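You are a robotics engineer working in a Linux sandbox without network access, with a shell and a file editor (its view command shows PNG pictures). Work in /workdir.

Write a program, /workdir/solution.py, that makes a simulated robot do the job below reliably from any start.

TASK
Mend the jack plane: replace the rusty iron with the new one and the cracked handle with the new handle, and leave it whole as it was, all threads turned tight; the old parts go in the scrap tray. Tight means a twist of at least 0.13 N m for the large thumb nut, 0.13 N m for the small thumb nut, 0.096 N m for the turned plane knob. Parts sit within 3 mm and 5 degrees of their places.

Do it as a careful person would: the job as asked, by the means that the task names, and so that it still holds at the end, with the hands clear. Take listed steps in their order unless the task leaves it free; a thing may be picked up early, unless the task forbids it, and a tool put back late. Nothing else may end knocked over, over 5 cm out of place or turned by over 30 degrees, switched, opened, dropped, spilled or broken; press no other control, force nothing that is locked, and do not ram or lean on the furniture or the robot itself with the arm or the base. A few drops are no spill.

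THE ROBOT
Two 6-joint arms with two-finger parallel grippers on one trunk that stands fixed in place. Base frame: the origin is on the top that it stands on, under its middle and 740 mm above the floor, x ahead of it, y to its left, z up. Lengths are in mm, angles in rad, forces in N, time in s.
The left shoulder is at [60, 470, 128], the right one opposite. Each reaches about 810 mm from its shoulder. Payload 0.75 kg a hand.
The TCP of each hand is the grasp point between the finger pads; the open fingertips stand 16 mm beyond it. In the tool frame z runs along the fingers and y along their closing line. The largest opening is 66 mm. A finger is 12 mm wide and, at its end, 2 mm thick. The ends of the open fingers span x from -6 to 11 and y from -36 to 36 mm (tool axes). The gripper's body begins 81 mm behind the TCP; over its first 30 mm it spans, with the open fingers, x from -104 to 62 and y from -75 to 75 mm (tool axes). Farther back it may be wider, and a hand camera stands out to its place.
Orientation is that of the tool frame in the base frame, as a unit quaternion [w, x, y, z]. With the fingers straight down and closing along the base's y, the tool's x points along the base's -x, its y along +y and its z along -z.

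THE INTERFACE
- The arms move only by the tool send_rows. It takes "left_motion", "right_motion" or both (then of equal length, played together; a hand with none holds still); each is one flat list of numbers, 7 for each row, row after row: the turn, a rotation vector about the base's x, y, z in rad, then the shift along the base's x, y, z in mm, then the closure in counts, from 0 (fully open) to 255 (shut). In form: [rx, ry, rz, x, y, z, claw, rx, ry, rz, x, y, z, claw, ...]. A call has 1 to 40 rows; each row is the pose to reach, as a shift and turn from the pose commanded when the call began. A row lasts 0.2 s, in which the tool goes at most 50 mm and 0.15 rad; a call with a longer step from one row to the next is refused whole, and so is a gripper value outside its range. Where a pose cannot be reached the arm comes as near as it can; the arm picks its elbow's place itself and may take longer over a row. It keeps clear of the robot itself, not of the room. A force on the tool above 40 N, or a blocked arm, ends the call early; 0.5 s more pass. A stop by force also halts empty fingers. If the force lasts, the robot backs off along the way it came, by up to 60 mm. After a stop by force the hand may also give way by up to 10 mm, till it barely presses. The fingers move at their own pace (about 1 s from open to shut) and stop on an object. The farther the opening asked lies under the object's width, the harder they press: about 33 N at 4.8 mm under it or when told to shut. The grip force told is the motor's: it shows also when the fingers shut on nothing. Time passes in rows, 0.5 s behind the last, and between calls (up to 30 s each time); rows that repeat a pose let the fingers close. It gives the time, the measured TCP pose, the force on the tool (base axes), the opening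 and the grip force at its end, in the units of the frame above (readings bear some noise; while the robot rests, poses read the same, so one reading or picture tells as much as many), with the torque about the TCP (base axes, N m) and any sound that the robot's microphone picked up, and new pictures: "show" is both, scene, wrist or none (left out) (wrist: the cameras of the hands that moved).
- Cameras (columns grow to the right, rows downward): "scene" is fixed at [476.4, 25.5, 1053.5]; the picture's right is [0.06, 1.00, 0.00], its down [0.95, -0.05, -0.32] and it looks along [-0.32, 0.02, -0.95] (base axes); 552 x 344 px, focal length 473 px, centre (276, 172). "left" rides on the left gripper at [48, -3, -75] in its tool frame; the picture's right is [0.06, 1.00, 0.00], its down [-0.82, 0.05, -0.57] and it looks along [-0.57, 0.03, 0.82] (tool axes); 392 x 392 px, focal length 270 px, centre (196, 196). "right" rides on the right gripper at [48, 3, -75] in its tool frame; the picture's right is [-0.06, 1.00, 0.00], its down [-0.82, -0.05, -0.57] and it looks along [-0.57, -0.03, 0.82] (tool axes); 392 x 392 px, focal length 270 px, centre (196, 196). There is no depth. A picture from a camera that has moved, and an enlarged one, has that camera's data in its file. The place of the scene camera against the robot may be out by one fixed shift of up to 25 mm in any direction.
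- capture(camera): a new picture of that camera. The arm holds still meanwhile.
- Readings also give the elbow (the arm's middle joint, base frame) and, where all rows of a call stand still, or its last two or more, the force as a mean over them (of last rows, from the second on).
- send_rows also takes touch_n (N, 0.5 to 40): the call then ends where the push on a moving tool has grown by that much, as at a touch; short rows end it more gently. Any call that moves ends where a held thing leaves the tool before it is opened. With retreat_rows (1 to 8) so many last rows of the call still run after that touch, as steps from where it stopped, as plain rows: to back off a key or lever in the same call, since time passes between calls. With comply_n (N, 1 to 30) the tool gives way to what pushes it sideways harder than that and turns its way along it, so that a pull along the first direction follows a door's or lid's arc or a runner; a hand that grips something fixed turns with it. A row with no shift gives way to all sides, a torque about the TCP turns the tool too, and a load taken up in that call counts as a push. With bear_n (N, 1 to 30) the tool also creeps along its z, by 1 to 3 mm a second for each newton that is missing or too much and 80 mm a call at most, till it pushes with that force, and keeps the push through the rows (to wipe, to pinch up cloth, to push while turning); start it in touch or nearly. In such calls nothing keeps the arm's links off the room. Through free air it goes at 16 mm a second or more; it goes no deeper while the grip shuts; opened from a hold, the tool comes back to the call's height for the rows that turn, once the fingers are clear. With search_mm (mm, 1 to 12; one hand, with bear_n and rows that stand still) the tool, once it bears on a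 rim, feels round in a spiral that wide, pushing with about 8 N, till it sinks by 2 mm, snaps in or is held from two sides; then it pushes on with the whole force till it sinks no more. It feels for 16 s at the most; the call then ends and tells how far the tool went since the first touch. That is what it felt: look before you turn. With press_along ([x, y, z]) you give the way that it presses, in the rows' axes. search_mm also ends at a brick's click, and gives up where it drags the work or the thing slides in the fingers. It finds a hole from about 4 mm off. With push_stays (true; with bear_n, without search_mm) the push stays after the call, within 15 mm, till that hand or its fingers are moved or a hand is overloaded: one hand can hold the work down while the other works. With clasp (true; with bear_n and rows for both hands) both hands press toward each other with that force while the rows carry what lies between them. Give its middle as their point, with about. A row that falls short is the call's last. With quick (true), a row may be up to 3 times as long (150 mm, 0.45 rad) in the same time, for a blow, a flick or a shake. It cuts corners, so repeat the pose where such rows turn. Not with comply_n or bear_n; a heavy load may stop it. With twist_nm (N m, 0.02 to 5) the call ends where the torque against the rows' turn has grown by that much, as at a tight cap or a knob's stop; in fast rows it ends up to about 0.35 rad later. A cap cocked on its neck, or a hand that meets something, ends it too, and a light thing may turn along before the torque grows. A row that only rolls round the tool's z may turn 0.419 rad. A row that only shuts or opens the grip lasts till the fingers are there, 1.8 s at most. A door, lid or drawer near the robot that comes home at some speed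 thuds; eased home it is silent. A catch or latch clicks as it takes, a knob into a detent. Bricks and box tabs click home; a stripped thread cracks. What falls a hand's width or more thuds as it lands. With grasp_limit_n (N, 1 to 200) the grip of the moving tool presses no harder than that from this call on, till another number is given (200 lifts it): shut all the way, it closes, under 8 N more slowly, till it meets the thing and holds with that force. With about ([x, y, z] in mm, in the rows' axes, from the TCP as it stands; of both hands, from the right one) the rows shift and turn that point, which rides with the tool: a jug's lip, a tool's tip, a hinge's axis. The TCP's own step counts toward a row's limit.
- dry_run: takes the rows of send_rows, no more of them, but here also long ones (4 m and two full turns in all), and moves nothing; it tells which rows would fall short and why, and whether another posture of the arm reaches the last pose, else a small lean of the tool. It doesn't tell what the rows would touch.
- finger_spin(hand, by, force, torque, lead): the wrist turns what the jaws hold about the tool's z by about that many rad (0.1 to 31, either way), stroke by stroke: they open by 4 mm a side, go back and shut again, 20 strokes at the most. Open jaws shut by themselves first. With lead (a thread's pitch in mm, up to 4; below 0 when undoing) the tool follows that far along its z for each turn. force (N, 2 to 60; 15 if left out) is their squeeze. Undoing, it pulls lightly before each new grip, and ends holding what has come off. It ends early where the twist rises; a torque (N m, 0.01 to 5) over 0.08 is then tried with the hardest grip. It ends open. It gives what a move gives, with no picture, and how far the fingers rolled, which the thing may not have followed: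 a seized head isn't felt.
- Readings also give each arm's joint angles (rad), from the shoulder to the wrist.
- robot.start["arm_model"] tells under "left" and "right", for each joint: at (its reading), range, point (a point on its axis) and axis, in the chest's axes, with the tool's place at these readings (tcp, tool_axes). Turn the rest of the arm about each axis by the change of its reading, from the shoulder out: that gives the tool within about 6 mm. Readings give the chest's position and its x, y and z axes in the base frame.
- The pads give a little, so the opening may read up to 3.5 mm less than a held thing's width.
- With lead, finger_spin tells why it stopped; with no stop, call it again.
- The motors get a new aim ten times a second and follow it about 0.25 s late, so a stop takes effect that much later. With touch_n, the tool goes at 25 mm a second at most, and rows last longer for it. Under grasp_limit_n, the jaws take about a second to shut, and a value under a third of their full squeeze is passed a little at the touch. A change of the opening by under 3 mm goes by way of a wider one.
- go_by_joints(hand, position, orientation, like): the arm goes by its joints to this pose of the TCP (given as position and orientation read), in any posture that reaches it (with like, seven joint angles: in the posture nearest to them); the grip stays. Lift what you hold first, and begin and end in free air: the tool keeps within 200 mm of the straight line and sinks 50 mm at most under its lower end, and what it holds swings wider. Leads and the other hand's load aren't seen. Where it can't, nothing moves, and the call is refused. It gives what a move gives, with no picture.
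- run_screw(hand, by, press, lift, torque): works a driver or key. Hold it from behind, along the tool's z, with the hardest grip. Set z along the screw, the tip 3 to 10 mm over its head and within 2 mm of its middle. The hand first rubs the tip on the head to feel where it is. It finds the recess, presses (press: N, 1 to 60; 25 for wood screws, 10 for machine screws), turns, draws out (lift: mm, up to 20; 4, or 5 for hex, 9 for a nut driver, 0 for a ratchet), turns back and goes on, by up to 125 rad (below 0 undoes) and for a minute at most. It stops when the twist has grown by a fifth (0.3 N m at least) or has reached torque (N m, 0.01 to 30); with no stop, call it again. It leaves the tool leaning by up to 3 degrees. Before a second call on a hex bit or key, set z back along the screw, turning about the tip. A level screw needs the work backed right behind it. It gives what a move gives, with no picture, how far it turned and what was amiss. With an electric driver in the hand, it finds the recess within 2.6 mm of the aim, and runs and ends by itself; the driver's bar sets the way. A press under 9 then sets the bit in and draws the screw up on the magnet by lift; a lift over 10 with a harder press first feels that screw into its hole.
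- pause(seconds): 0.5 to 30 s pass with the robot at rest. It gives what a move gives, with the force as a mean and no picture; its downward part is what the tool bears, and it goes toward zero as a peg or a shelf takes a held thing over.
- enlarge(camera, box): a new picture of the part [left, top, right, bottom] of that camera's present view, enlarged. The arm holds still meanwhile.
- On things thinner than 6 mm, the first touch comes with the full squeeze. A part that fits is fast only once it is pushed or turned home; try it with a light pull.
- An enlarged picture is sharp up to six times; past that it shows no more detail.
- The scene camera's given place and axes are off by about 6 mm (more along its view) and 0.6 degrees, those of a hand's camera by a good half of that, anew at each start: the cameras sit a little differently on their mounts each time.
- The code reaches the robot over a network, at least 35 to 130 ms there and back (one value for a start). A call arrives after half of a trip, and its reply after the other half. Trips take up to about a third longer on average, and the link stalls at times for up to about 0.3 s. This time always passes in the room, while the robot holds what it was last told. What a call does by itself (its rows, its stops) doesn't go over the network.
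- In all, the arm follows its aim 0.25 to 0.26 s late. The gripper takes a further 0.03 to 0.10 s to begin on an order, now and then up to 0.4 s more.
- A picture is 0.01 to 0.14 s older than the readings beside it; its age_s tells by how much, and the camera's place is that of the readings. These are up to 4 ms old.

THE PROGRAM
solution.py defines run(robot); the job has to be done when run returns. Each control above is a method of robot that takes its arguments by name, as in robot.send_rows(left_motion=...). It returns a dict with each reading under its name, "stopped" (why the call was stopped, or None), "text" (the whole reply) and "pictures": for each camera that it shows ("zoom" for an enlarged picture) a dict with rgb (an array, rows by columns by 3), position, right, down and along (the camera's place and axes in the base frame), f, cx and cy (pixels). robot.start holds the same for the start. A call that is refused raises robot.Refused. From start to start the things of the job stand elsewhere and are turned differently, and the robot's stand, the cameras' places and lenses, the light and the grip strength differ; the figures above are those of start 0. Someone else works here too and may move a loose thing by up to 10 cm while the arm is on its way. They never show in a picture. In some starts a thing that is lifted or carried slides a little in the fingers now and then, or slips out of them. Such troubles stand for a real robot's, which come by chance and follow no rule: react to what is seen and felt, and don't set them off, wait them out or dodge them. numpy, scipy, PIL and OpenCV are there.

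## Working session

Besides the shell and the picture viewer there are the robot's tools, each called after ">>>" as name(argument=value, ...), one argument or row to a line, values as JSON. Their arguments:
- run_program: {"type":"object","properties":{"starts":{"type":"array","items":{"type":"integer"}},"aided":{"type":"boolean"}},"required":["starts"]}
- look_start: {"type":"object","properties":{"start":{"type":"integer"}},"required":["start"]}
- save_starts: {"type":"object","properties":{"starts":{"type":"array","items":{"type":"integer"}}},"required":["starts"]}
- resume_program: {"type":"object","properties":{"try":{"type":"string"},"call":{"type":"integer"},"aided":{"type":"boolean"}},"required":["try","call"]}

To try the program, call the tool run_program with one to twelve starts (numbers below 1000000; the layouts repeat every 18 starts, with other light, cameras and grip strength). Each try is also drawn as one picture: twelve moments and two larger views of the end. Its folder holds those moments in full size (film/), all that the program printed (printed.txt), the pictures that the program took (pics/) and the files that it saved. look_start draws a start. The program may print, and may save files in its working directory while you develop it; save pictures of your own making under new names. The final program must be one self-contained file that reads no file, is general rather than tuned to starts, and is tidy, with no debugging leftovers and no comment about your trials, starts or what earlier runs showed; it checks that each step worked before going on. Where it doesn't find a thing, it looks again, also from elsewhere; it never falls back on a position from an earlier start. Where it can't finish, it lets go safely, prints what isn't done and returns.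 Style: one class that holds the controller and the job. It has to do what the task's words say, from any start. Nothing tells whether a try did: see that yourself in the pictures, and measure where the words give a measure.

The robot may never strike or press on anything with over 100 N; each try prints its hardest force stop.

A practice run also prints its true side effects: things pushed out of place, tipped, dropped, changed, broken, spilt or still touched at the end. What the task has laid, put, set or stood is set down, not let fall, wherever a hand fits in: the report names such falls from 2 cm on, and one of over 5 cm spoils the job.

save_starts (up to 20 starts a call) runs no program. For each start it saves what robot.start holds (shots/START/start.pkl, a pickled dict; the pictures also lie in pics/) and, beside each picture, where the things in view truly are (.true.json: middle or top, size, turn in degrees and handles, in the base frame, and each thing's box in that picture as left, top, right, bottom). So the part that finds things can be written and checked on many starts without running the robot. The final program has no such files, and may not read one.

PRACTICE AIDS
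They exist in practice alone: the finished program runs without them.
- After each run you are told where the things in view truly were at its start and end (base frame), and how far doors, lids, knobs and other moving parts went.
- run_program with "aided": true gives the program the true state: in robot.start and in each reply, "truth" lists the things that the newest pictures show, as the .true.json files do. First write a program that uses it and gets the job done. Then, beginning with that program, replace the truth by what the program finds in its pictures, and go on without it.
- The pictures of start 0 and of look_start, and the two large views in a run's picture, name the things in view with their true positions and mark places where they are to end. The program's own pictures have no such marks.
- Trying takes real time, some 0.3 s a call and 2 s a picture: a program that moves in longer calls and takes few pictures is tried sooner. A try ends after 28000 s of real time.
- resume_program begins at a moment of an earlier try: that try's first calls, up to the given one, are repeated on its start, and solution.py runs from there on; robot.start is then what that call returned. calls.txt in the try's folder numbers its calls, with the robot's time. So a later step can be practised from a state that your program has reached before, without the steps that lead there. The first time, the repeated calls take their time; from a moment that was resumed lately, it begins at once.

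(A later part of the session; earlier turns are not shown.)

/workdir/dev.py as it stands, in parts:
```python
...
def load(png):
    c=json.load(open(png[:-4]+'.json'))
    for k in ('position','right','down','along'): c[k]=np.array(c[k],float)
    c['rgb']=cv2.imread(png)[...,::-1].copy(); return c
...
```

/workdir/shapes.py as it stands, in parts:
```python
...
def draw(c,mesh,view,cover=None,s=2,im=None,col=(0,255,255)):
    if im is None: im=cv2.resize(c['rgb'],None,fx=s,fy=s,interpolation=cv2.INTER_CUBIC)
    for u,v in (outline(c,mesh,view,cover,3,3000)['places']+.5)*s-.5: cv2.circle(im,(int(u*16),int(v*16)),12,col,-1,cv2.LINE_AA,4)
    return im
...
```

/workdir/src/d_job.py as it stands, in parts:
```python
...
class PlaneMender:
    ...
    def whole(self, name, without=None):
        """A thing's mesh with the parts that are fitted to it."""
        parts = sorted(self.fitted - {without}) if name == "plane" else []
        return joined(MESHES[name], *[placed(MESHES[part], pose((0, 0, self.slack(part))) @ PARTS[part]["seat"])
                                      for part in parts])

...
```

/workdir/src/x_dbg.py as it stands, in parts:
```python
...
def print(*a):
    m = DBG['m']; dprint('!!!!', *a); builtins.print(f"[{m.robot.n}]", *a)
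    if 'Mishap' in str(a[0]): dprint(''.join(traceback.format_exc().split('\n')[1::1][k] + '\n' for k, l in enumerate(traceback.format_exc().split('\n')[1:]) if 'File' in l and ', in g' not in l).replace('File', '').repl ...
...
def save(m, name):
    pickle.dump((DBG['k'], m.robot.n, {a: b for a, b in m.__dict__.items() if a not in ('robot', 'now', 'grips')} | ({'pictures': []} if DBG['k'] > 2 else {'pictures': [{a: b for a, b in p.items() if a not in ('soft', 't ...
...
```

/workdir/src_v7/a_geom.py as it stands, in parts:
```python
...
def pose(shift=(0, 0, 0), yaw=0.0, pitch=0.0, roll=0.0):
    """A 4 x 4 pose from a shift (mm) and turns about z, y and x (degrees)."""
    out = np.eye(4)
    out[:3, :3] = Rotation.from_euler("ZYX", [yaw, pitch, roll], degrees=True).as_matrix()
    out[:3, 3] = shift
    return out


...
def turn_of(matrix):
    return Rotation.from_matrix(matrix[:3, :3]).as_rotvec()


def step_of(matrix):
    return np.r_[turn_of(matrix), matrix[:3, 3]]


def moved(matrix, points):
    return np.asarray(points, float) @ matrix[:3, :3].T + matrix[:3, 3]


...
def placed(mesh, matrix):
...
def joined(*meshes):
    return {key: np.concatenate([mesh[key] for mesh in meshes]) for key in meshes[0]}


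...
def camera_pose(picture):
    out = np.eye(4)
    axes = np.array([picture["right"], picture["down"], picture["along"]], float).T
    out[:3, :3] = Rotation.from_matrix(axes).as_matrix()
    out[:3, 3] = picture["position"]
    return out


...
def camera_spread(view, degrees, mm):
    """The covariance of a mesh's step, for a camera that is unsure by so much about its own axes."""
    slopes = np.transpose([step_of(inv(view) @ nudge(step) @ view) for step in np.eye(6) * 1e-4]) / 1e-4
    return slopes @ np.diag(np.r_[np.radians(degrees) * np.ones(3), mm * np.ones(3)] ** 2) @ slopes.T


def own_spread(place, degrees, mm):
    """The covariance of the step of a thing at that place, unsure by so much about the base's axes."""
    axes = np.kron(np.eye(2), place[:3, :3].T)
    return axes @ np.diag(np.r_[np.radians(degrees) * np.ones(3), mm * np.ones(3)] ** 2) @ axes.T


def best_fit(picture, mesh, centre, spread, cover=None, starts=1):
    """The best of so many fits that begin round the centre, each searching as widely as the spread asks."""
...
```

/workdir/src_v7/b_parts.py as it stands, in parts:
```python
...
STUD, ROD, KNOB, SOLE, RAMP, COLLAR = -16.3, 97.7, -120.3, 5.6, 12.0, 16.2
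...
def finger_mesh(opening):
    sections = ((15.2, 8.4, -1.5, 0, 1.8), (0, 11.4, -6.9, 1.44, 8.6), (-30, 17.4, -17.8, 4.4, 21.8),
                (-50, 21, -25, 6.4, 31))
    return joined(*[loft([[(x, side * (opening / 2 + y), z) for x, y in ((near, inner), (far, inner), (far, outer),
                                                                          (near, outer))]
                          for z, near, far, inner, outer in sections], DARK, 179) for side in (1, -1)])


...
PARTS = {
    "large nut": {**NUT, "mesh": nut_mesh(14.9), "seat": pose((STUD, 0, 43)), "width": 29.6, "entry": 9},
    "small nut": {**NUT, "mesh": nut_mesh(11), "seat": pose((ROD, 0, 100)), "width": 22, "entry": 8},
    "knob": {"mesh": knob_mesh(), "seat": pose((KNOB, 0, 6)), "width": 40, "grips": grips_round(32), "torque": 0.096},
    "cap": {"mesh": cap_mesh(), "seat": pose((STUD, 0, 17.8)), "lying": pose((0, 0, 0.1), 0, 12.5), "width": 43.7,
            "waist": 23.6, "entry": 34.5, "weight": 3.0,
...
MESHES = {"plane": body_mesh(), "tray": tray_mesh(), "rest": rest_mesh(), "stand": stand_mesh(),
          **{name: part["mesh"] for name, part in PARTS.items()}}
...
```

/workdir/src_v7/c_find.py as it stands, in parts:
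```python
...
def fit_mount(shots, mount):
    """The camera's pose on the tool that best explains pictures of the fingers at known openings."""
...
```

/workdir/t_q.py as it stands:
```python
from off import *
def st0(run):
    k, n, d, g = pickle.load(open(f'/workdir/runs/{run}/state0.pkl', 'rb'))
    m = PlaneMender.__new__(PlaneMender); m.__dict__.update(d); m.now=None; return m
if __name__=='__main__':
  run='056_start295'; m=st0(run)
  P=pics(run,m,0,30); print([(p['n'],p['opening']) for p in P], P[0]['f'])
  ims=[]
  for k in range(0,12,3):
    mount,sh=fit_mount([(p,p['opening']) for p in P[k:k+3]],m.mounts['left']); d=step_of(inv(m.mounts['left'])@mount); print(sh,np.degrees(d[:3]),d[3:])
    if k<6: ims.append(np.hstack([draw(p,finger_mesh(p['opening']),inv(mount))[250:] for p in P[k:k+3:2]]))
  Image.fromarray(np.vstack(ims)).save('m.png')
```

>>> run_program(
  starts=[260,261,262,263,264,265,268,269,271,272,273,274],
)

```text
start 260: the program ran to its end; ended at 1614 s after 781 calls; force stops 0; side effects: none; picture: runs/057_start260/film.png
truly, at the start (base frame, mm): jack plane middle [135.0, 18.0, 54.0], turned 102.0 degrees; new iron middle [242.0, 252.0, 14.0], turned 69.0 degrees; lever cap middle [140.0, -4.0, 26.0], turned 102.0 degrees; new handle middle [275.0, -43.0, 47.0], turned 35.0 degrees; turned plane knob middle [160.0, -100.0, 32.0], turned 102.0 degrees; large thumb nut middle [139.0, 2.0, 50.0], turned 102.0 degrees; small thumb nut middle [116.0, 114.0, 107.0], turned 102.0 degrees; rusty iron middle [139.0, 1.0, 16.0], turned 102.0 degrees; cracked handle middle [116.0, 114.0, 53.0], turned 102.0 degrees; scrap top [210.0, -280.0, 4.0], turned 90.0 degrees; scrap tray middle [210.0, -280.0, 14.0],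 turned 90.0 degrees; iron rest middle [214.0, 263.0, 6.0], turned 69.0 degrees
truly, at the end (base frame, mm): jack plane middle [134.0, 29.0, 54.0], turned 101.0 degrees; new iron middle [138.0, 13.0, 16.0], turned 101.0 degrees; lever cap middle [139.0, 6.0, 26.0], turned 101.0 degrees; new handle middle [116.0, 125.0, 53.0], turned 101.0 degrees; turned plane knob middle [156.0, -89.0, 32.0], turned 101.0 degrees; large thumb nut middle [137.0, 14.0, 50.0], turned 54.0 degrees; small thumb nut middle [116.0, 126.0, 107.0], turned -156.0 degrees; rusty iron middle [271.0, -281.0, 6.0], turned 90.0 degrees; cracked handle middle [212.0, -295.0, 51.0], turned -90.0 degrees; scrap top [210.0, -280.0, 4.0], turned 90.0 degrees; scrap tray middle [210.0, -280.0, 14.0], turned 90.0 degrees; iron rest middle [214.0, 263.0, 6.0], turned 69.0 degrees
Mishap: the large nut is not where it was.
The plane is mended.

start 261: the program ran to its end; ended at 1783 s after 834 calls; force stops 0; side effects: none; picture: runs/057_start261/film.png
truly, at the start (base frame, mm): jack plane middle [161.0, 48.0, 54.0], turned 75.0 degrees; new iron middle [186.0, 310.0, 14.0], turned 72.0 degrees; lever cap middle [155.0, 26.0, 26.0], turned 75.0 degrees; new handle middle [3.0, 132.0, 47.0], turned -26.0 degrees; turned plane knob middle [130.0, -68.0, 32.0], turned 75.0 degrees; large thumb nut middle [157.0, 33.0, 50.0], turned 75.0 degrees; small thumb nut middle [187.0, 143.0, 107.0], turned 75.0 degrees; rusty iron middle [157.0, 32.0, 16.0], turned 75.0 degrees; cracked handle middle [187.0, 143.0, 53.0], turned 75.0 degrees; scrap tray middle [160.0, -230.0, 14.0], turned 90.0 degrees; iron rest middle [158.0, 319.0, 6.0], turned 72.0 degrees
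truly, at the end (base frame, mm): jack plane middle [159.0, 59.0, 54.0], turned 75.0 degrees; new iron middle [155.0, 41.0, 15.0], turned 75.0 degrees; lever cap middle [153.0, 36.0, 26.0], turned 75.0 degrees; new handle middle [184.0, 152.0, 53.0], turned 74.0 degrees; turned plane knob middle [127.0, -57.0, 32.0], turned 75.0 degrees; large thumb nut middle [155.0, 43.0, 50.0], turned 130.0 degrees; rusty iron middle [224.0, -229.0, 6.0], turned 90.0 degrees; cracked handle middle [162.0, -243.0, 51.0], turned 90.0 degrees; scrap top [160.0, -230.0, 4.0], turned 90.0 degrees; iron rest middle [158.0, 318.0, 6.0], turned 72.0 degrees; scrap tray middle [160.0, -230.0, 14.0], turned 90.0 degrees
Mishap: the left arm cannot reach its goal.
The plane is mended.

start 262: the program ran to its end; ended at 1540 s after 715 calls; force stops 0; side effects: none; picture: runs/057_start262/film.png
truly, at the start (base frame, mm): jack plane middle [169.0, 76.0, 54.0], turned 87.0 degrees; new iron middle [267.0, 362.0, 14.0], turned 101.0 degrees; lever cap middle [168.0, 53.0, 26.0], turned 87.0 degrees; new handle middle [48.0, 234.0, 47.0], turned 34.0 degrees; turned plane knob middle [164.0, -44.0, 32.0], turned 87.0 degrees; large thumb nut middle [168.0, 60.0, 50.0], turned 87.0 degrees; small thumb nut middle [174.0, 174.0, 107.0], turned 87.0 degrees; rusty iron middle [168.0, 59.0, 16.0], turned 87.0 degrees; cracked handle middle [174.0, 174.0, 53.0], turned 87.0 degrees; scrap top [160.0, -230.0, 4.0], turned 90.0 degrees; iron rest middle [238.0, 356.0, 6.0], turned 101.0 degrees; scrap tray middle [160.0, -230.0, 14.0], turned 90.0 degrees
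truly, at the end (base frame, mm): jack plane middle [167.0, 84.0, 54.0], turned 88.0 degrees; new iron middle [167.0, 67.0, 16.0], turned 87.0 degrees; lever cap middle [167.0, 61.0, 26.0], turned 88.0 degrees; new handle middle [171.0, 182.0, 53.0], turned 87.0 degrees; turned plane knob middle [162.0, -36.0, 32.0], turned 88.0 degrees; large thumb nut middle [166.0, 68.0, 50.0], turned -58.0 degrees; small thumb nut middle [171.0, 182.0, 107.0], turned -165.0 degrees; rusty iron middle [206.0, -231.0, 6.0], turned -89.0 degrees; cracked handle middle [113.0, -244.0, 51.0], turned 180.0 degrees; scrap top [160.0, -230.0, 4.0], turned 90.0 degrees; iron rest middle [238.0, 356.0, 6.0], turned 101.0 degrees; scrap tray middle [160.0, -230.0, 14.0], turned 90.0 degrees
The plane is mended.

start 263: the program ran to its end; ended at 1502 s after 532 calls; force stops 0; side effects: none; picture: runs/057_start263/film.png
truly, at the start (base frame, mm): jack plane middle [150.0, 79.0, 54.0], turned 78.0 degrees; new iron middle [183.0, 350.0, 14.0], turned 108.0 degrees; lever cap middle [145.0, 57.0, 26.0], turned 78.0 degrees; new handle middle [20.0, 242.0, 47.0], turned -101.0 degrees; turned plane knob middle [125.0, -39.0, 32.0], turned 78.0 degrees; large thumb nut middle [147.0, 63.0, 50.0], turned 78.0 degrees; small thumb nut middle [171.0, 174.0, 107.0], turned 78.0 degrees; rusty iron middle [147.0, 62.0, 16.0], turned 78.0 degrees; cracked handle middle [171.0, 174.0, 53.0], turned 78.0 degrees; scrap top [160.0, -230.0, 4.0], turned 90.0 degrees; scrap tray middle [160.0, -230.0, 14.0], turned 90.0 degrees
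truly, at the end (base frame, mm): jack plane middle [150.0, 79.0, 54.0], turned 78.0 degrees; new iron middle [183.0, 350.0, 14.0], turned 108.0 degrees; lever cap middle [47.0, 130.0, 9.0], turned 0.0 degrees; new handle middle [20.0, 242.0, 47.0], turned -101.0 degrees; turned plane knob middle [125.0, -38.0, 32.0], turned 78.0 degrees; large thumb nut middle [231.0, 33.0, 7.0], turned 19.0 degrees; small thumb nut middle [171.0, 175.0, 107.0], turned 78.0 degrees; rusty iron middle [129.0, 42.0, 37.0], turned 90.0 degrees; cracked handle middle [171.0, 175.0, 53.0], turned 78.0 degrees; scrap top [160.0, -230.0, 4.0], turned 90.0 degrees; iron rest middle [154.0, 341.0, 6.0], turned 108.0 degrees; scrap tray middle [160.0, -230.0, 14.0], turned 90.0 degrees
Mishap: the left arm stopped in row 8 (left hand): the held thing left the tool; the commanded pose is now the measured one.
Mishap: the right arm stopped in row 10 (right hand): the held thing left the tool; the commanded pose is now the measured one.
Mishap: there is no way to set the rusty iron down.
Mishap: there is no way to set the rusty iron down.
Mishap: there is no way to set the rusty iron down.
Mishap: there is no way to set the rusty iron down.
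Mishap: there is no way to set the rusty iron down.
Mishap: there is no way to set the rusty iron down.
Not done: scrap rusty iron, fit new iron, fit cap, screw on large nut, set aside small nut, scrap cracked handle, fit new handle, screw on small nut, screw on large nut, screw on knob.

start 264: the program ran to its end; ended at 1774 s after 843 calls; force stops 0; side effects: none; picture: runs/057_start264/film.png
truly, at the start (base frame, mm): jack plane middle [114.0, -17.0, 54.0], turned 82.0 degrees; new iron middle [115.0, 311.0, 14.0], turned 84.0 degrees; lever cap middle [111.0, -40.0, 26.0], turned 82.0 degrees; new handle middle [-5.0, 156.0, 47.0], turned -178.0 degrees; turned plane knob middle [97.0, -136.0, 32.0], turned 82.0 degrees; large thumb nut middle [112.0, -33.0, 50.0], turned 82.0 degrees; small thumb nut middle [128.0, 80.0, 107.0], turned 82.0 degrees; rusty iron middle [112.0, -34.0, 16.0], turned 82.0 degrees; cracked handle middle [128.0, 80.0, 53.0], turned 82.0 degrees; scrap top [160.0, -280.0, 4.0], turned 90.0 degrees; scrap tray middle [160.0, -280.0, 14.0], turned 90.0 degrees; iron rest middle [85.0, 314.0, 6.0], turned 84.0 degrees
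truly, at the end (base frame, mm): jack plane middle [116.0, -29.0, 54.0], turned 80.0 degrees; new iron middle [113.0, -47.0, 16.0], turned 80.0 degrees; lever cap middle [113.0, -53.0, 26.0], turned 80.0 degrees; new handle middle [134.0, 67.0, 53.0], turned 80.0 degrees; turned plane knob middle [95.0, -147.0, 32.0], turned 80.0 degrees; large thumb nut middle [113.0, -45.0, 50.0], turned 103.0 degrees; small thumb nut middle [133.0, 67.0, 107.0], turned 103.0 degrees; rusty iron middle [208.0, -277.0, 6.0], turned 90.0 degrees; cracked handle middle [114.0, -235.0, 51.0], turned 179.0 degrees; scrap top [159.0, -280.0, 4.0], turned 90.0 degrees; scrap tray middle [159.0, -280.0, 14.0], turned 90.0 degrees; iron rest middle [85.0, 314.0, 6.0], turned 84.0 degrees
Mishap: the left arm stopped in row 9 (left hand): the held thing left the tool; the commanded pose is now the measured one.
The plane is mended.

start 265: the program ran to its end; ended at 1614 s after 774 calls; force stops 0; side effects: none; picture: runs/057_start265/film.png
truly, at the start (base frame, mm): jack plane middle [164.0, 83.0, 54.0], turned 107.0 degrees; new iron middle [301.0, 309.0, 14.0], turned 82.0 degrees; lever cap middle [170.0, 61.0, 26.0], turned 107.0 degrees; new handle middle [127.0, 333.0, 47.0], turned -109.0 degrees; turned plane knob middle [198.0, -32.0, 32.0], turned 107.0 degrees; large thumb nut middle [168.0, 67.0, 50.0], turned 107.0 degrees; small thumb nut middle [135.0, 177.0, 107.0], turned 107.0 degrees; rusty iron middle [168.0, 67.0, 16.0], turned 107.0 degrees; cracked handle middle [135.0, 177.0, 53.0], turned 107.0 degrees; scrap top [210.0, -230.0, 4.0], turned 90.0 degrees; iron rest middle [272.0, 313.0, 6.0], turned 82.0 degrees; scrap tray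 middle [210.0, -230.0, 14.0], turned 90.0 degrees
truly, at the end (base frame, mm): jack plane middle [161.0, 95.0, 54.0], turned 105.0 degrees; new iron middle [165.0, 78.0, 16.0], turned 105.0 degrees; lever cap middle [167.0, 73.0, 26.0], turned 105.0 degrees; new handle middle [136.0, 190.0, 53.0], turned 105.0 degrees; turned plane knob middle [192.0, -21.0, 32.0], turned 105.0 degrees; large thumb nut middle [165.0, 80.0, 50.0], turned 97.0 degrees; small thumb nut middle [135.0, 190.0, 107.0], turned -147.0 degrees; rusty iron middle [152.0, -232.0, 6.0], turned 91.0 degrees; cracked handle middle [257.0, -188.0, 51.0], turned 0.0 degrees; scrap top [210.0, -230.0, 4.0], turned 90.0 degrees; iron rest middle [272.0, 313.0, 6.0], turned 82.0 degrees; scrap tray middle [210.0, -230.0, 14.0], turned 90.0 degrees
The plane is mended.

start 268: the program ran to its end; ended at 3230 s after 1655 calls; force stops 0; side effects: none; picture: runs/057_start268/film.png
truly, at the start (base frame, mm): jack plane middle [198.0, -7.0, 54.0], turned 97.0 degrees; new iron middle [209.0, 346.0, 14.0], turned 106.0 degrees; lever cap middle [201.0, -29.0, 26.0], turned 97.0 degrees; new handle middle [58.0, 128.0, 47.0], turned -160.0 degrees; turned plane knob middle [214.0, -126.0, 32.0], turned 97.0 degrees; large thumb nut middle [200.0, -23.0, 50.0], turned 97.0 degrees; small thumb nut middle [185.0, 90.0, 107.0], turned 97.0 degrees; rusty iron middle [200.0, -23.0, 16.0], turned 97.0 degrees; cracked handle middle [185.0, 90.0, 53.0], turned 97.0 degrees; scrap top [210.0, -280.0, 4.0], turned 90.0 degrees; scrap tray middle [210.0, -280.0, 14.0], turned 90.0 degrees; iron rest middle [180.0, 337.0, 6.0], turned 106.0 degrees
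truly, at the end (base frame, mm): jack plane middle [196.0, -13.0, 54.0], turned 96.0 degrees; new iron middle [197.0, -30.0, 16.0], turned 95.0 degrees; lever cap middle [199.0, -35.0, 26.0], turned 96.0 degrees; new handle middle [192.0, 23.0, 67.0], turned 100.0 degrees; turned plane knob middle [208.0, -132.0, 32.0], turned 96.0 degrees; large thumb nut middle [198.0, -28.0, 50.0], turned -148.0 degrees; small thumb nut middle [281.0, 76.0, 7.0], turned 123.0 degrees; rusty iron middle [259.0, -279.0, 6.0], turned 90.0 degrees; cracked handle middle [164.0, -238.0, 51.0], turned 180.0 degrees; scrap top [209.0, -280.0, 4.0], turned 90.0 degrees; iron rest middle [180.0, 337.0, 6.0], turned 106.0 degrees; scrap tray middle [209.0, -280.0, 14.0], turned 90.0 degrees
Mishap: the new handle does not go over its bolt.
Mishap: the new handle does not go over its bolt.
Mishap: the new handle does not go over its bolt.
Mishap: the new handle does not go over its bolt.
Mishap: the new handle does not go over its bolt.
Mishap: the new handle does not go over its bolt.
Mishap: the new handle does not go over its bolt.
Not done: fit new handle, screw on small nut, screw on large nut, screw on knob.

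start 269: the program ran to its end; ended at 1689 s after 791 calls; force stops 0; side effects: none; picture: runs/057_start269/film.png
truly, at the start (base frame, mm): jack plane middle [166.0, 23.0, 54.0], turned 77.0 degrees; new iron middle [184.0, 303.0, 14.0], turned 64.0 degrees; lever cap middle [161.0, 2.0, 26.0], turned 77.0 degrees; new handle middle [10.0, 128.0, 47.0], turned 116.0 degrees; turned plane knob middle [140.0, -94.0, 32.0], turned 77.0 degrees; large thumb nut middle [162.0, 8.0, 50.0], turned 77.0 degrees; small thumb nut middle [187.0, 119.0, 107.0], turned 77.0 degrees; rusty iron middle [162.0, 7.0, 16.0], turned 77.0 degrees; cracked handle middle [187.0, 119.0, 53.0], turned 77.0 degrees; scrap top [160.0, -280.0, 4.0], turned 90.0 degrees; iron rest middle [157.0, 316.0, 6.0], turned 64.0 degrees; scrap tray middle [160.0, -280.0, 14.0], turned 90.0 degrees
truly, at the end (base frame, mm): jack plane middle [163.0, 37.0, 54.0], turned 77.0 degrees; new iron middle [159.0, 19.0, 15.0], turned 76.0 degrees; lever cap middle [157.0, 15.0, 26.0], turned 77.0 degrees; new handle middle [186.0, 132.0, 53.0], turned 76.0 degrees; turned plane knob middle [135.0, -80.0, 32.0], turned 77.0 degrees; large thumb nut middle [159.0, 21.0, 50.0], turned 164.0 degrees; small thumb nut middle [185.0, 132.0, 107.0], turned 6.0 degrees; rusty iron middle [221.0, -276.0, 6.0], turned 90.0 degrees; cracked handle middle [160.0, -294.0, 51.0], turned -90.0 degrees; scrap top [158.0, -280.0, 4.0], turned 90.0 degrees; iron rest middle [157.0, 316.0, 6.0], turned 64.0 degrees; scrap tray middle [158.0, -280.0, 14.0], turned 90.0 degrees
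Mishap: the small nut is not where it was.
The plane is mended.

start 271: the program ran to its end; ended at 1660 s after 804 calls; force stops 0; side effects: none; picture: runs/057_start271/film.png
truly, at the start (base frame, mm): jack plane middle [103.0, 66.0, 54.0], turned 95.0 degrees; new iron middle [254.0, 254.0, 14.0], turned 120.0 degrees; lever cap middle [105.0, 43.0, 26.0], turned 95.0 degrees; new handle middle [218.0, 258.0, 28.0], turned -143.0 degrees; turned plane knob middle [113.0, -54.0, 32.0], turned 95.0 degrees; large thumb nut middle [104.0, 50.0, 50.0], turned 95.0 degrees; small thumb nut middle [95.0, 163.0, 107.0], turned 95.0 degrees; rusty iron middle [104.0, 49.0, 16.0], turned 95.0 degrees; cracked handle middle [95.0, 163.0, 53.0], turned 95.0 degrees; iron rest middle [228.0, 239.0, 6.0], turned 120.0 degrees; scrap tray middle [160.0, -230.0, 14.0], turned 90.0 degrees
truly, at the end (base frame, mm): jack plane middle [102.0, 75.0, 54.0], turned 95.0 degrees; new iron middle [104.0, 58.0, 16.0], turned 95.0 degrees; lever cap middle [104.0, 52.0, 26.0], turned 95.0 degrees; new handle middle [93.0, 172.0, 53.0], turned 95.0 degrees; turned plane knob middle [112.0, -44.0, 32.0], turned 95.0 degrees; large thumb nut middle [103.0, 59.0, 50.0], turned 107.0 degrees; small thumb nut middle [94.0, 173.0, 107.0], turned -153.0 degrees; rusty iron middle [100.0, -230.0, 6.0], turned 90.0 degrees; cracked handle middle [205.0, -188.0, 51.0], turned 0.0 degrees; scrap top [160.0, -230.0, 4.0], turned 90.0 degrees; iron rest middle [228.0, 239.0, 6.0], turned 120.0 degrees; scrap tray middle [160.0, -230.0, 14.0], turned 90.0 degrees
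The plane is mended.

start 272: the program ran to its end; ended at 1637 s after 805 calls; force stops 0; side effects: none; picture: runs/057_start272/film.png
truly, at the start (base frame, mm): jack plane middle [161.0, 28.0, 54.0], turned 111.0 degrees; new iron middle [262.0, 318.0, 14.0], turned 107.0 degrees; lever cap middle [170.0, 7.0, 26.0], turned 111.0 degrees; new handle middle [33.0, 146.0, 47.0], turned -96.0 degrees; turned plane knob middle [205.0, -84.0, 32.0], turned 111.0 degrees; large thumb nut middle [167.0, 13.0, 50.0], turned 111.0 degrees; small thumb nut middle [125.0, 119.0, 107.0], turned 111.0 degrees; rusty iron middle [167.0, 13.0, 16.0], turned 111.0 degrees; cracked handle middle [125.0, 119.0, 53.0], turned 111.0 degrees; scrap top [160.0, -230.0, 4.0], turned 90.0 degrees; iron rest middle [233.0, 309.0, 6.0], turned 107.0 degrees; scrap tray middle [160.0, -230.0, 14.0], turned 90.0 degrees
truly, at the end (base frame, mm): jack plane middle [156.0, 43.0, 54.0], turned 111.0 degrees; new iron middle [163.0, 28.0, 16.0], turned 111.0 degrees; lever cap middle [165.0, 22.0, 26.0], turned 111.0 degrees; new handle middle [121.0, 135.0, 53.0], turned 111.0 degrees; turned plane knob middle [199.0, -69.0, 32.0], turned 111.0 degrees; large thumb nut middle [162.0, 28.0, 50.0], turned 157.0 degrees; small thumb nut middle [122.0, 135.0, 107.0], turned -133.0 degrees; rusty iron middle [205.0, -226.0, 6.0], turned -90.0 degrees; cracked handle middle [115.0, -244.0, 51.0], turned 180.0 degrees; scrap top [160.0, -230.0, 4.0], turned 90.0 degrees; iron rest middle [233.0, 309.0, 6.0], turned 107.0 degrees; scrap tray middle [160.0, -230.0, 14.0], turned 90.0 degrees
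The plane is mended.

start 273: the program ran to its end; ended at 1549 s after 750 calls; force stops 0; side effects: none; picture: runs/057_start273/film.png
truly, at the start (base frame, mm): jack plane middle [145.0, 60.0, 54.0], turned 100.0 degrees; new iron middle [214.0, 352.0, 14.0], turned 101.0 degrees; lever cap middle [149.0, 38.0, 26.0], turned 100.0 degrees; new handle middle [274.0, 29.0, 47.0], turned 114.0 degrees; turned plane knob middle [166.0, -58.0, 32.0], turned 100.0 degrees; large thumb nut middle [147.0, 44.0, 50.0], turned 100.0 degrees; small thumb nut middle [127.0, 156.0, 107.0], turned 100.0 degrees; rusty iron middle [148.0, 43.0, 16.0], turned 100.0 degrees; cracked handle middle [127.0, 156.0, 53.0], turned 100.0 degrees; scrap tray middle [160.0, -230.0, 14.0], turned 90.0 degrees
truly, at the end (base frame, mm): jack plane middle [142.0, 74.0, 54.0], turned 99.0 degrees; new iron middle [144.0, 57.0, 16.0], turned 99.0 degrees; lever cap middle [146.0, 51.0, 26.0], turned 99.0 degrees; new handle middle [127.0, 170.0, 53.0], turned 99.0 degrees; turned plane knob middle [161.0, -44.0, 32.0], turned 99.0 degrees; large thumb nut middle [144.0, 58.0, 50.0], turned 126.0 degrees; small thumb nut middle [127.0, 171.0, 107.0], turned -153.0 degrees; rusty iron middle [99.0, -231.0, 6.0], turned 90.0 degrees; cracked handle middle [205.0, -187.0, 51.0], turned 1.0 degrees; scrap top [160.0, -230.0, 4.0], turned 90.0 degrees; iron rest middle [184.0, 346.0, 6.0], turned 101.0 degrees; scrap tray middle [160.0, -230.0, 14.0], turned 90.0 degrees
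The plane is mended.

start 274: the program ran to its end; ended at 1594 s after 734 calls; force stops 0; side effects: none; picture: runs/057_start274/film.png
truly, at the start (base frame, mm): jack plane middle [154.0, 81.0, 54.0], turned 73.0 degrees; new iron middle [241.0, 388.0, 14.0], turned 96.0 degrees; lever cap middle [148.0, 59.0, 26.0], turned 73.0 degrees; new handle middle [-24.0, 178.0, 47.0], turned 81.0 degrees; turned plane knob middle [120.0, -34.0, 32.0], turned 73.0 degrees; large thumb nut middle [149.0, 65.0, 50.0], turned 73.0 degrees; small thumb nut middle [182.0, 175.0, 107.0], turned 73.0 degrees; rusty iron middle [149.0, 65.0, 16.0], turned 73.0 degrees; cracked handle middle [182.0, 175.0, 53.0], turned 73.0 degrees; scrap top [160.0, -230.0, 4.0], turned 90.0 degrees; iron rest middle [211.0, 385.0, 6.0], turned 96.0 degrees; scrap tray middle [160.0, -230.0, 14.0], turned 90.0 degrees
truly, at the end (base frame, mm): jack plane middle [151.0, 89.0, 54.0], turned 69.0 degrees; new iron middle [145.0, 72.0, 16.0], turned 69.0 degrees; lever cap middle [143.0, 67.0, 26.0], turned 69.0 degrees; new handle middle [185.0, 180.0, 53.0], turned 70.0 degrees; turned plane knob middle [108.0, -23.0, 32.0], turned 69.0 degrees; large thumb nut middle [145.0, 74.0, 50.0], turned 82.0 degrees; small thumb nut middle [185.0, 181.0, 107.0], turned 166.0 degrees; rusty iron middle [224.0, -229.0, 6.0], turned -90.0 degrees; cracked handle middle [161.0, -245.0, 51.0], turned -90.0 degrees; scrap top [160.0, -230.0, 4.0], turned 90.0 degrees; iron rest middle [211.0, 385.0, 6.0], turned 96.0 degrees; scrap tray middle [160.0, -230.0, 14.0], turned 90.0 degrees
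The plane is mended.
```

```bash
cd /workdir; nproc; python3 - <<'EOF'
import glob,numpy as np
from PIL import Image,ImageDraw
def L(r): return sorted((f for f in glob.glob(f'runs/{r}/pics/*.png') if 'scene' not in f and 'zoom' not in f),key=lambda f:int(f.split('/')[-1].split('_')[0]))
a=L('057_start268'); b=L('057_start263')
names=[f.split('/')[-1][:-4] for f in a]
k=max(i for i,n in enumerate(names) if 'right' in n and i<len(names)*0.55); print(len(a),k,names[k-2:k+50])
sel=a[k+1:k+19]+b[-6:]
W=Image.new('RGB',(6*320,4*320))
for i,f in enumerate(sel):
    im=Image.open(f).convert('RGB').resize((320,320)); ImageDraw.Draw(im).text((3,3),f.split('/')[-1],fill='yellow'); W.paste(im,(i%6*320,i//6*320))
W.save('m.jpg',quality=88)
EOF
```

```text
2
342 182 ['930_right', '932_right', '934_right', '939_left', '942_left', '944_left', '946_left', '949_left', '952_left', '954_left', '964_left', '966_left', '968_left', '981_left', '983_left', '991_left', '993_left', '1003_left', '1005_left', '1010_left', '1012_left', '1025_left', '1027_left', '1034_left', '1036_left', '1050_left', '1052_left', '1063_left', '1065_left', '1078_left', '1082_left', '1091_left', '1095_right', '1098_right', '1100_right', '1102_right', '1107_left', '1110_left', '1112_left', '1114_left', '1117_left', '1119_left', '1121_left', '1133_left', '1135_left', '1137_left', '1150_left', '1152_left', '1165_left', '1167_left', '1181_left', '1183_left']
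```

View /workdir/m.jpg

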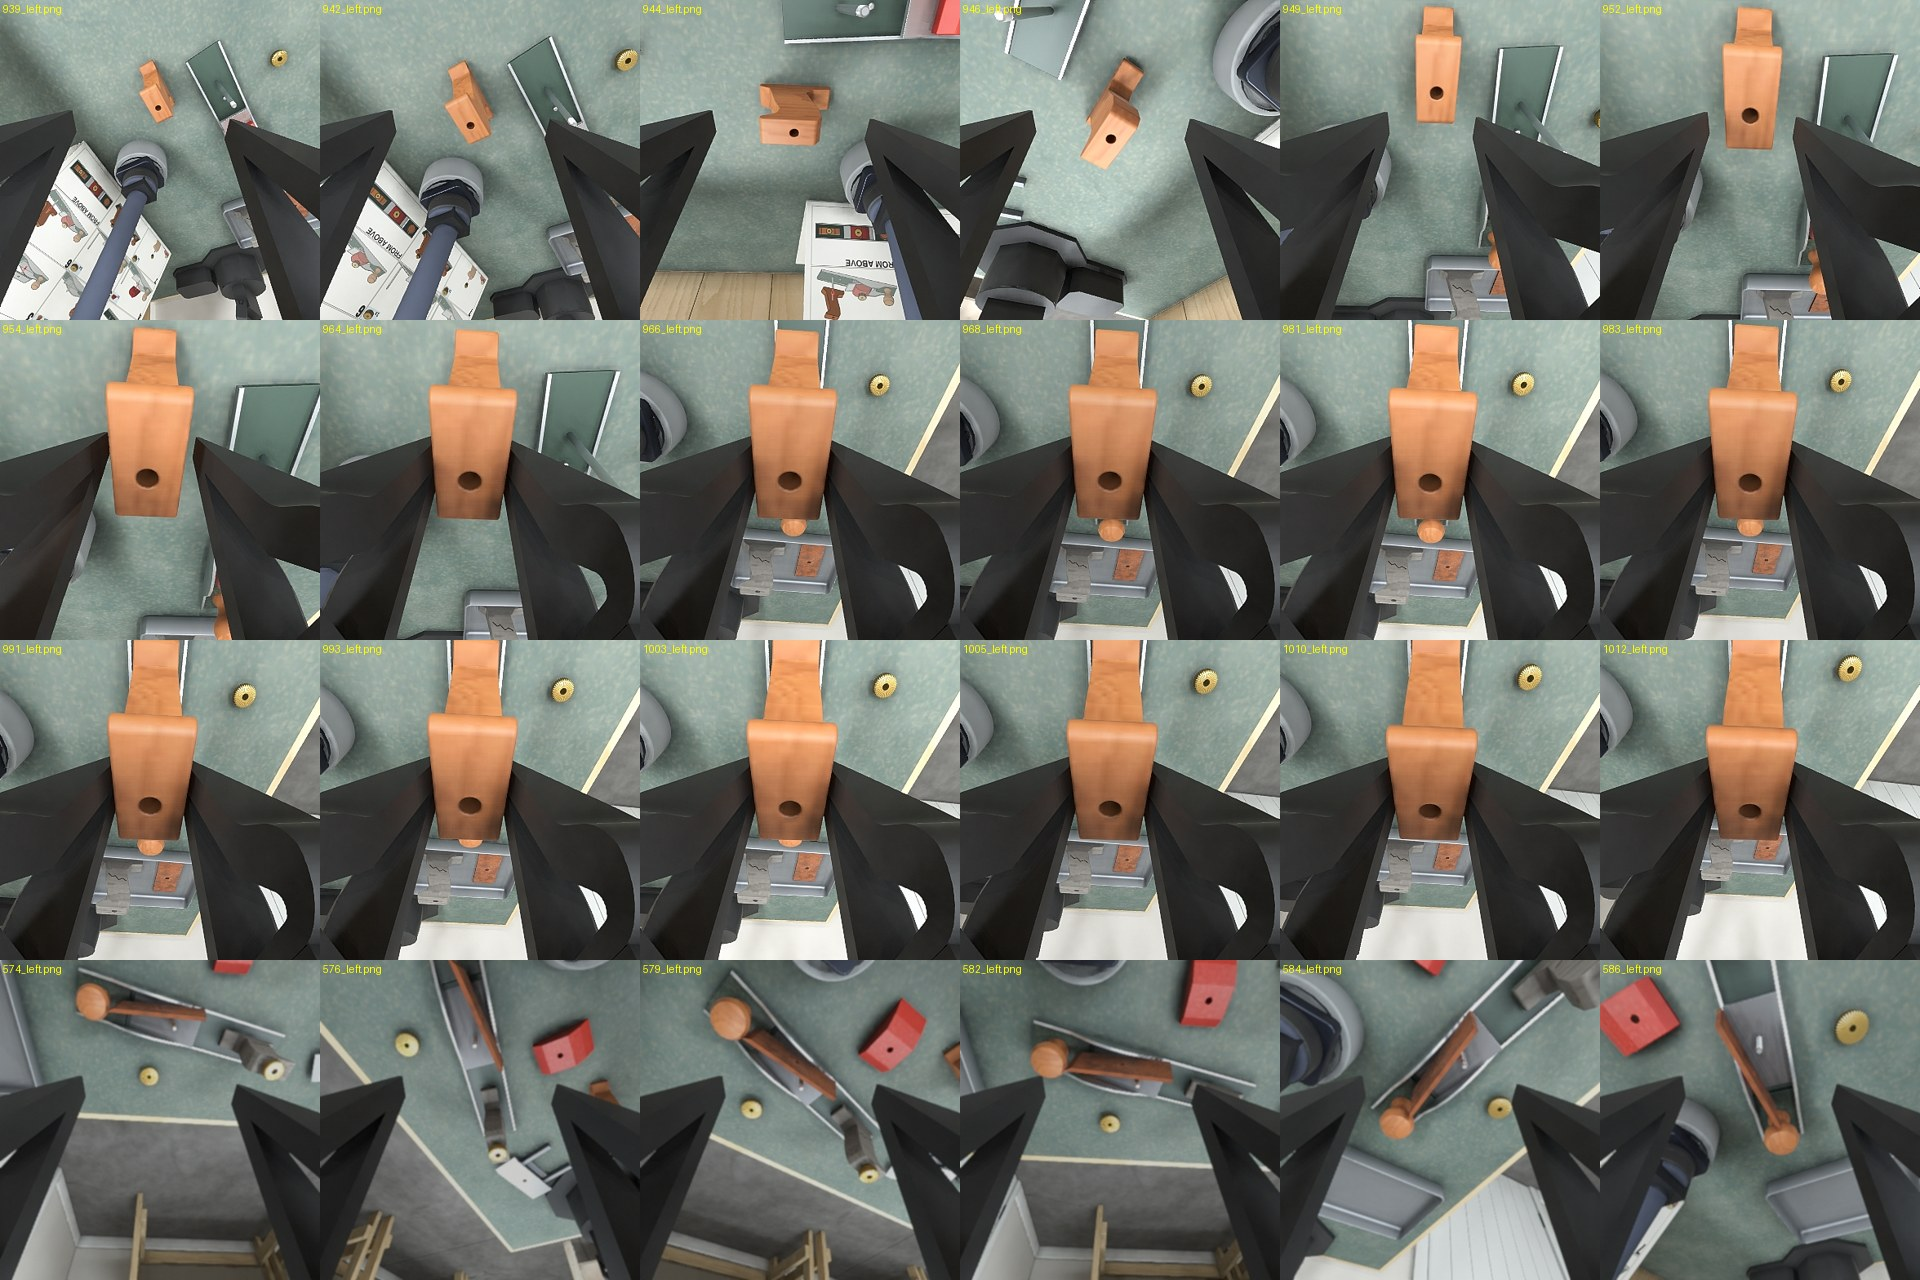

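```bash
cd /workdir && cat > t_u.py <<'EOF'
from t_q import *
run='057_start268'
def pic(n,h='left'):
    f=f'runs/{run}/pics/{n:03d}_{h}'; j=json.load(open(f+'.json')); j=j.get('camera',j)
    return dict(j,rgb=np.array(Image.open(f+'.png').convert('RGB')),hand=h)
ns=sorted(int(f.split('/')[-1].split('_')[0]) for f in glob.glob(f'runs/{run}/pics/*_left.png'))
m=st0('056_start286')
mount,sh=fit_mount([(pic(n),w) for n,w in zip(ns[1:4],(20.3,42.3,66))],m.mounts['left']); d=step_of(inv(m.mounts['left'])@mount); print(sh,np.degrees(d[:3]),d[3:])
m.fitted={'knob','new iron','cap','large nut'}; W=m.whole('plane'); H=MESHES['new handle']
def cov(w): return placed(finger_mesh(w),inv(mount))
P=pose((196,-11,0),96); p=pic(939); C=camera_pose(p)
v,s,_=best_fit(p,W,inv(C)@P,own_spread(P,3,12),cov(66),60); P=C@v; print(939,s,P[:3,3])
for n,w in ((942,66),(949,37),(952,37),(954,37)):
    p=pic(n); C=camera_pose(p); v,s,_=best_fit(p,W,inv(C)@P,own_spread(P,1,4),cov(w),15); P=C@v; print(n,round(s,2),moved(P,(ROD,0,108)))
g=[inv(g) for g,c in PARTS['new handle']['grips'] if c==0]
p=pic(964); hv=max((best_fit(p,H,inv(mount)@x,camera_spread(x,2,3.),cov(23.4),10) for x in g),key=lambda r:r[1])[0]
ims=[]
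for n in (964,966,968,981,983,991,1003):
    p=pic(n); C=camera_pose(p); hv,hs,_=best_fit(p,H,hv,camera_spread(mount@hv,np.array((2,8,2)),3.),cov(23.4),12)
    c=joined(cov(23.4),placed(H,hv)); v,s,_=best_fit(p,W,inv(C)@P,own_spread(P,.4,2),c,1); v2,s2,_=best_fit(p,W,inv(C)@P,own_spread(P,.6,6),c,15)
    f=lambda v:(inv(v)@hv)[:3,3]-(ROD,0,108)
    print(n,round(hs,2),'chain',f(inv(C)@P),'fit',round(s,2),f(v),'wide',round(s2,2),f(v2),np.degrees(turn_of(inv(v)@hv)))
    if n==964: P=C@v
    if n in (964,968,981): ims.append(draw(p,H,hv,cov(23.4),im=draw(p,W,v,c),col=(255,0,0)))
Image.fromarray(np.hstack(ims)).save('m.png')
EOF
timeout 60 python3 t_u.py
```

```text
1.0 [-0.27  0.26  0.23] [ 4.35 -1.24  3.67]
939 0.9692982456140351 [193.39  -0.75   8.58]
942 0.97 [183.01  98.43 115.71]
949 0.92 [180.36 100.54 113.28]
952 0.89 [182.29 100.21 113.89]
954 0.91 [184.37 100.15 114.42]
964 0.91 chain [ 44.25  87.13 -67.87] fit 0.9 [ 43.54  84.97 -66.9 ] wide 0.94 [ 43.47  85.02 -66.95] [-0.36  0.59 -5.29]
966 0.92 chain [-15.81  15.83  26.04] fit 0.4 [-16.04  14.02  26.55] wide 0.91 [-19.61   4.67  25.38] [ 0.03  0.98 -1.88]
968 0.9 chain [-17.88  12.56  12.33] fit 0.63 [-17.29   5.72  11.74] wide 0.9 [-17.38   1.94   8.66] [ 0.04  1.38 -1.84]
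981 0.92 chain [-17.73  11.92   4.85] fit 0.64 [-17.57   4.98   4.5 ] wide 0.94 [-19.82   2.73  15.5 ] [ 0.18  0.04 -1.66]
983 0.93 chain [-17.42  12.05  12.  ] fit 0.46 [-17.07   9.89  11.86] wide 0.9 [-21.48   0.87   9.24] [ 0.08  1.11 -1.51]
991 0.92 chain [-18.43  12.49   4.74] fit 0.47 [-18.6   10.24   5.44] wide 1.0 [-21.9    2.42  15.28] [ 0.15 -0.48 -1.58]
1003 0.94 chain [-18.09  10.83   4.68] fit 0.43 [-18.09   7.68   5.04] wide 1.0 [-18.2    0.28  15.48] [ 0.22 -1.19 -1.74]
```

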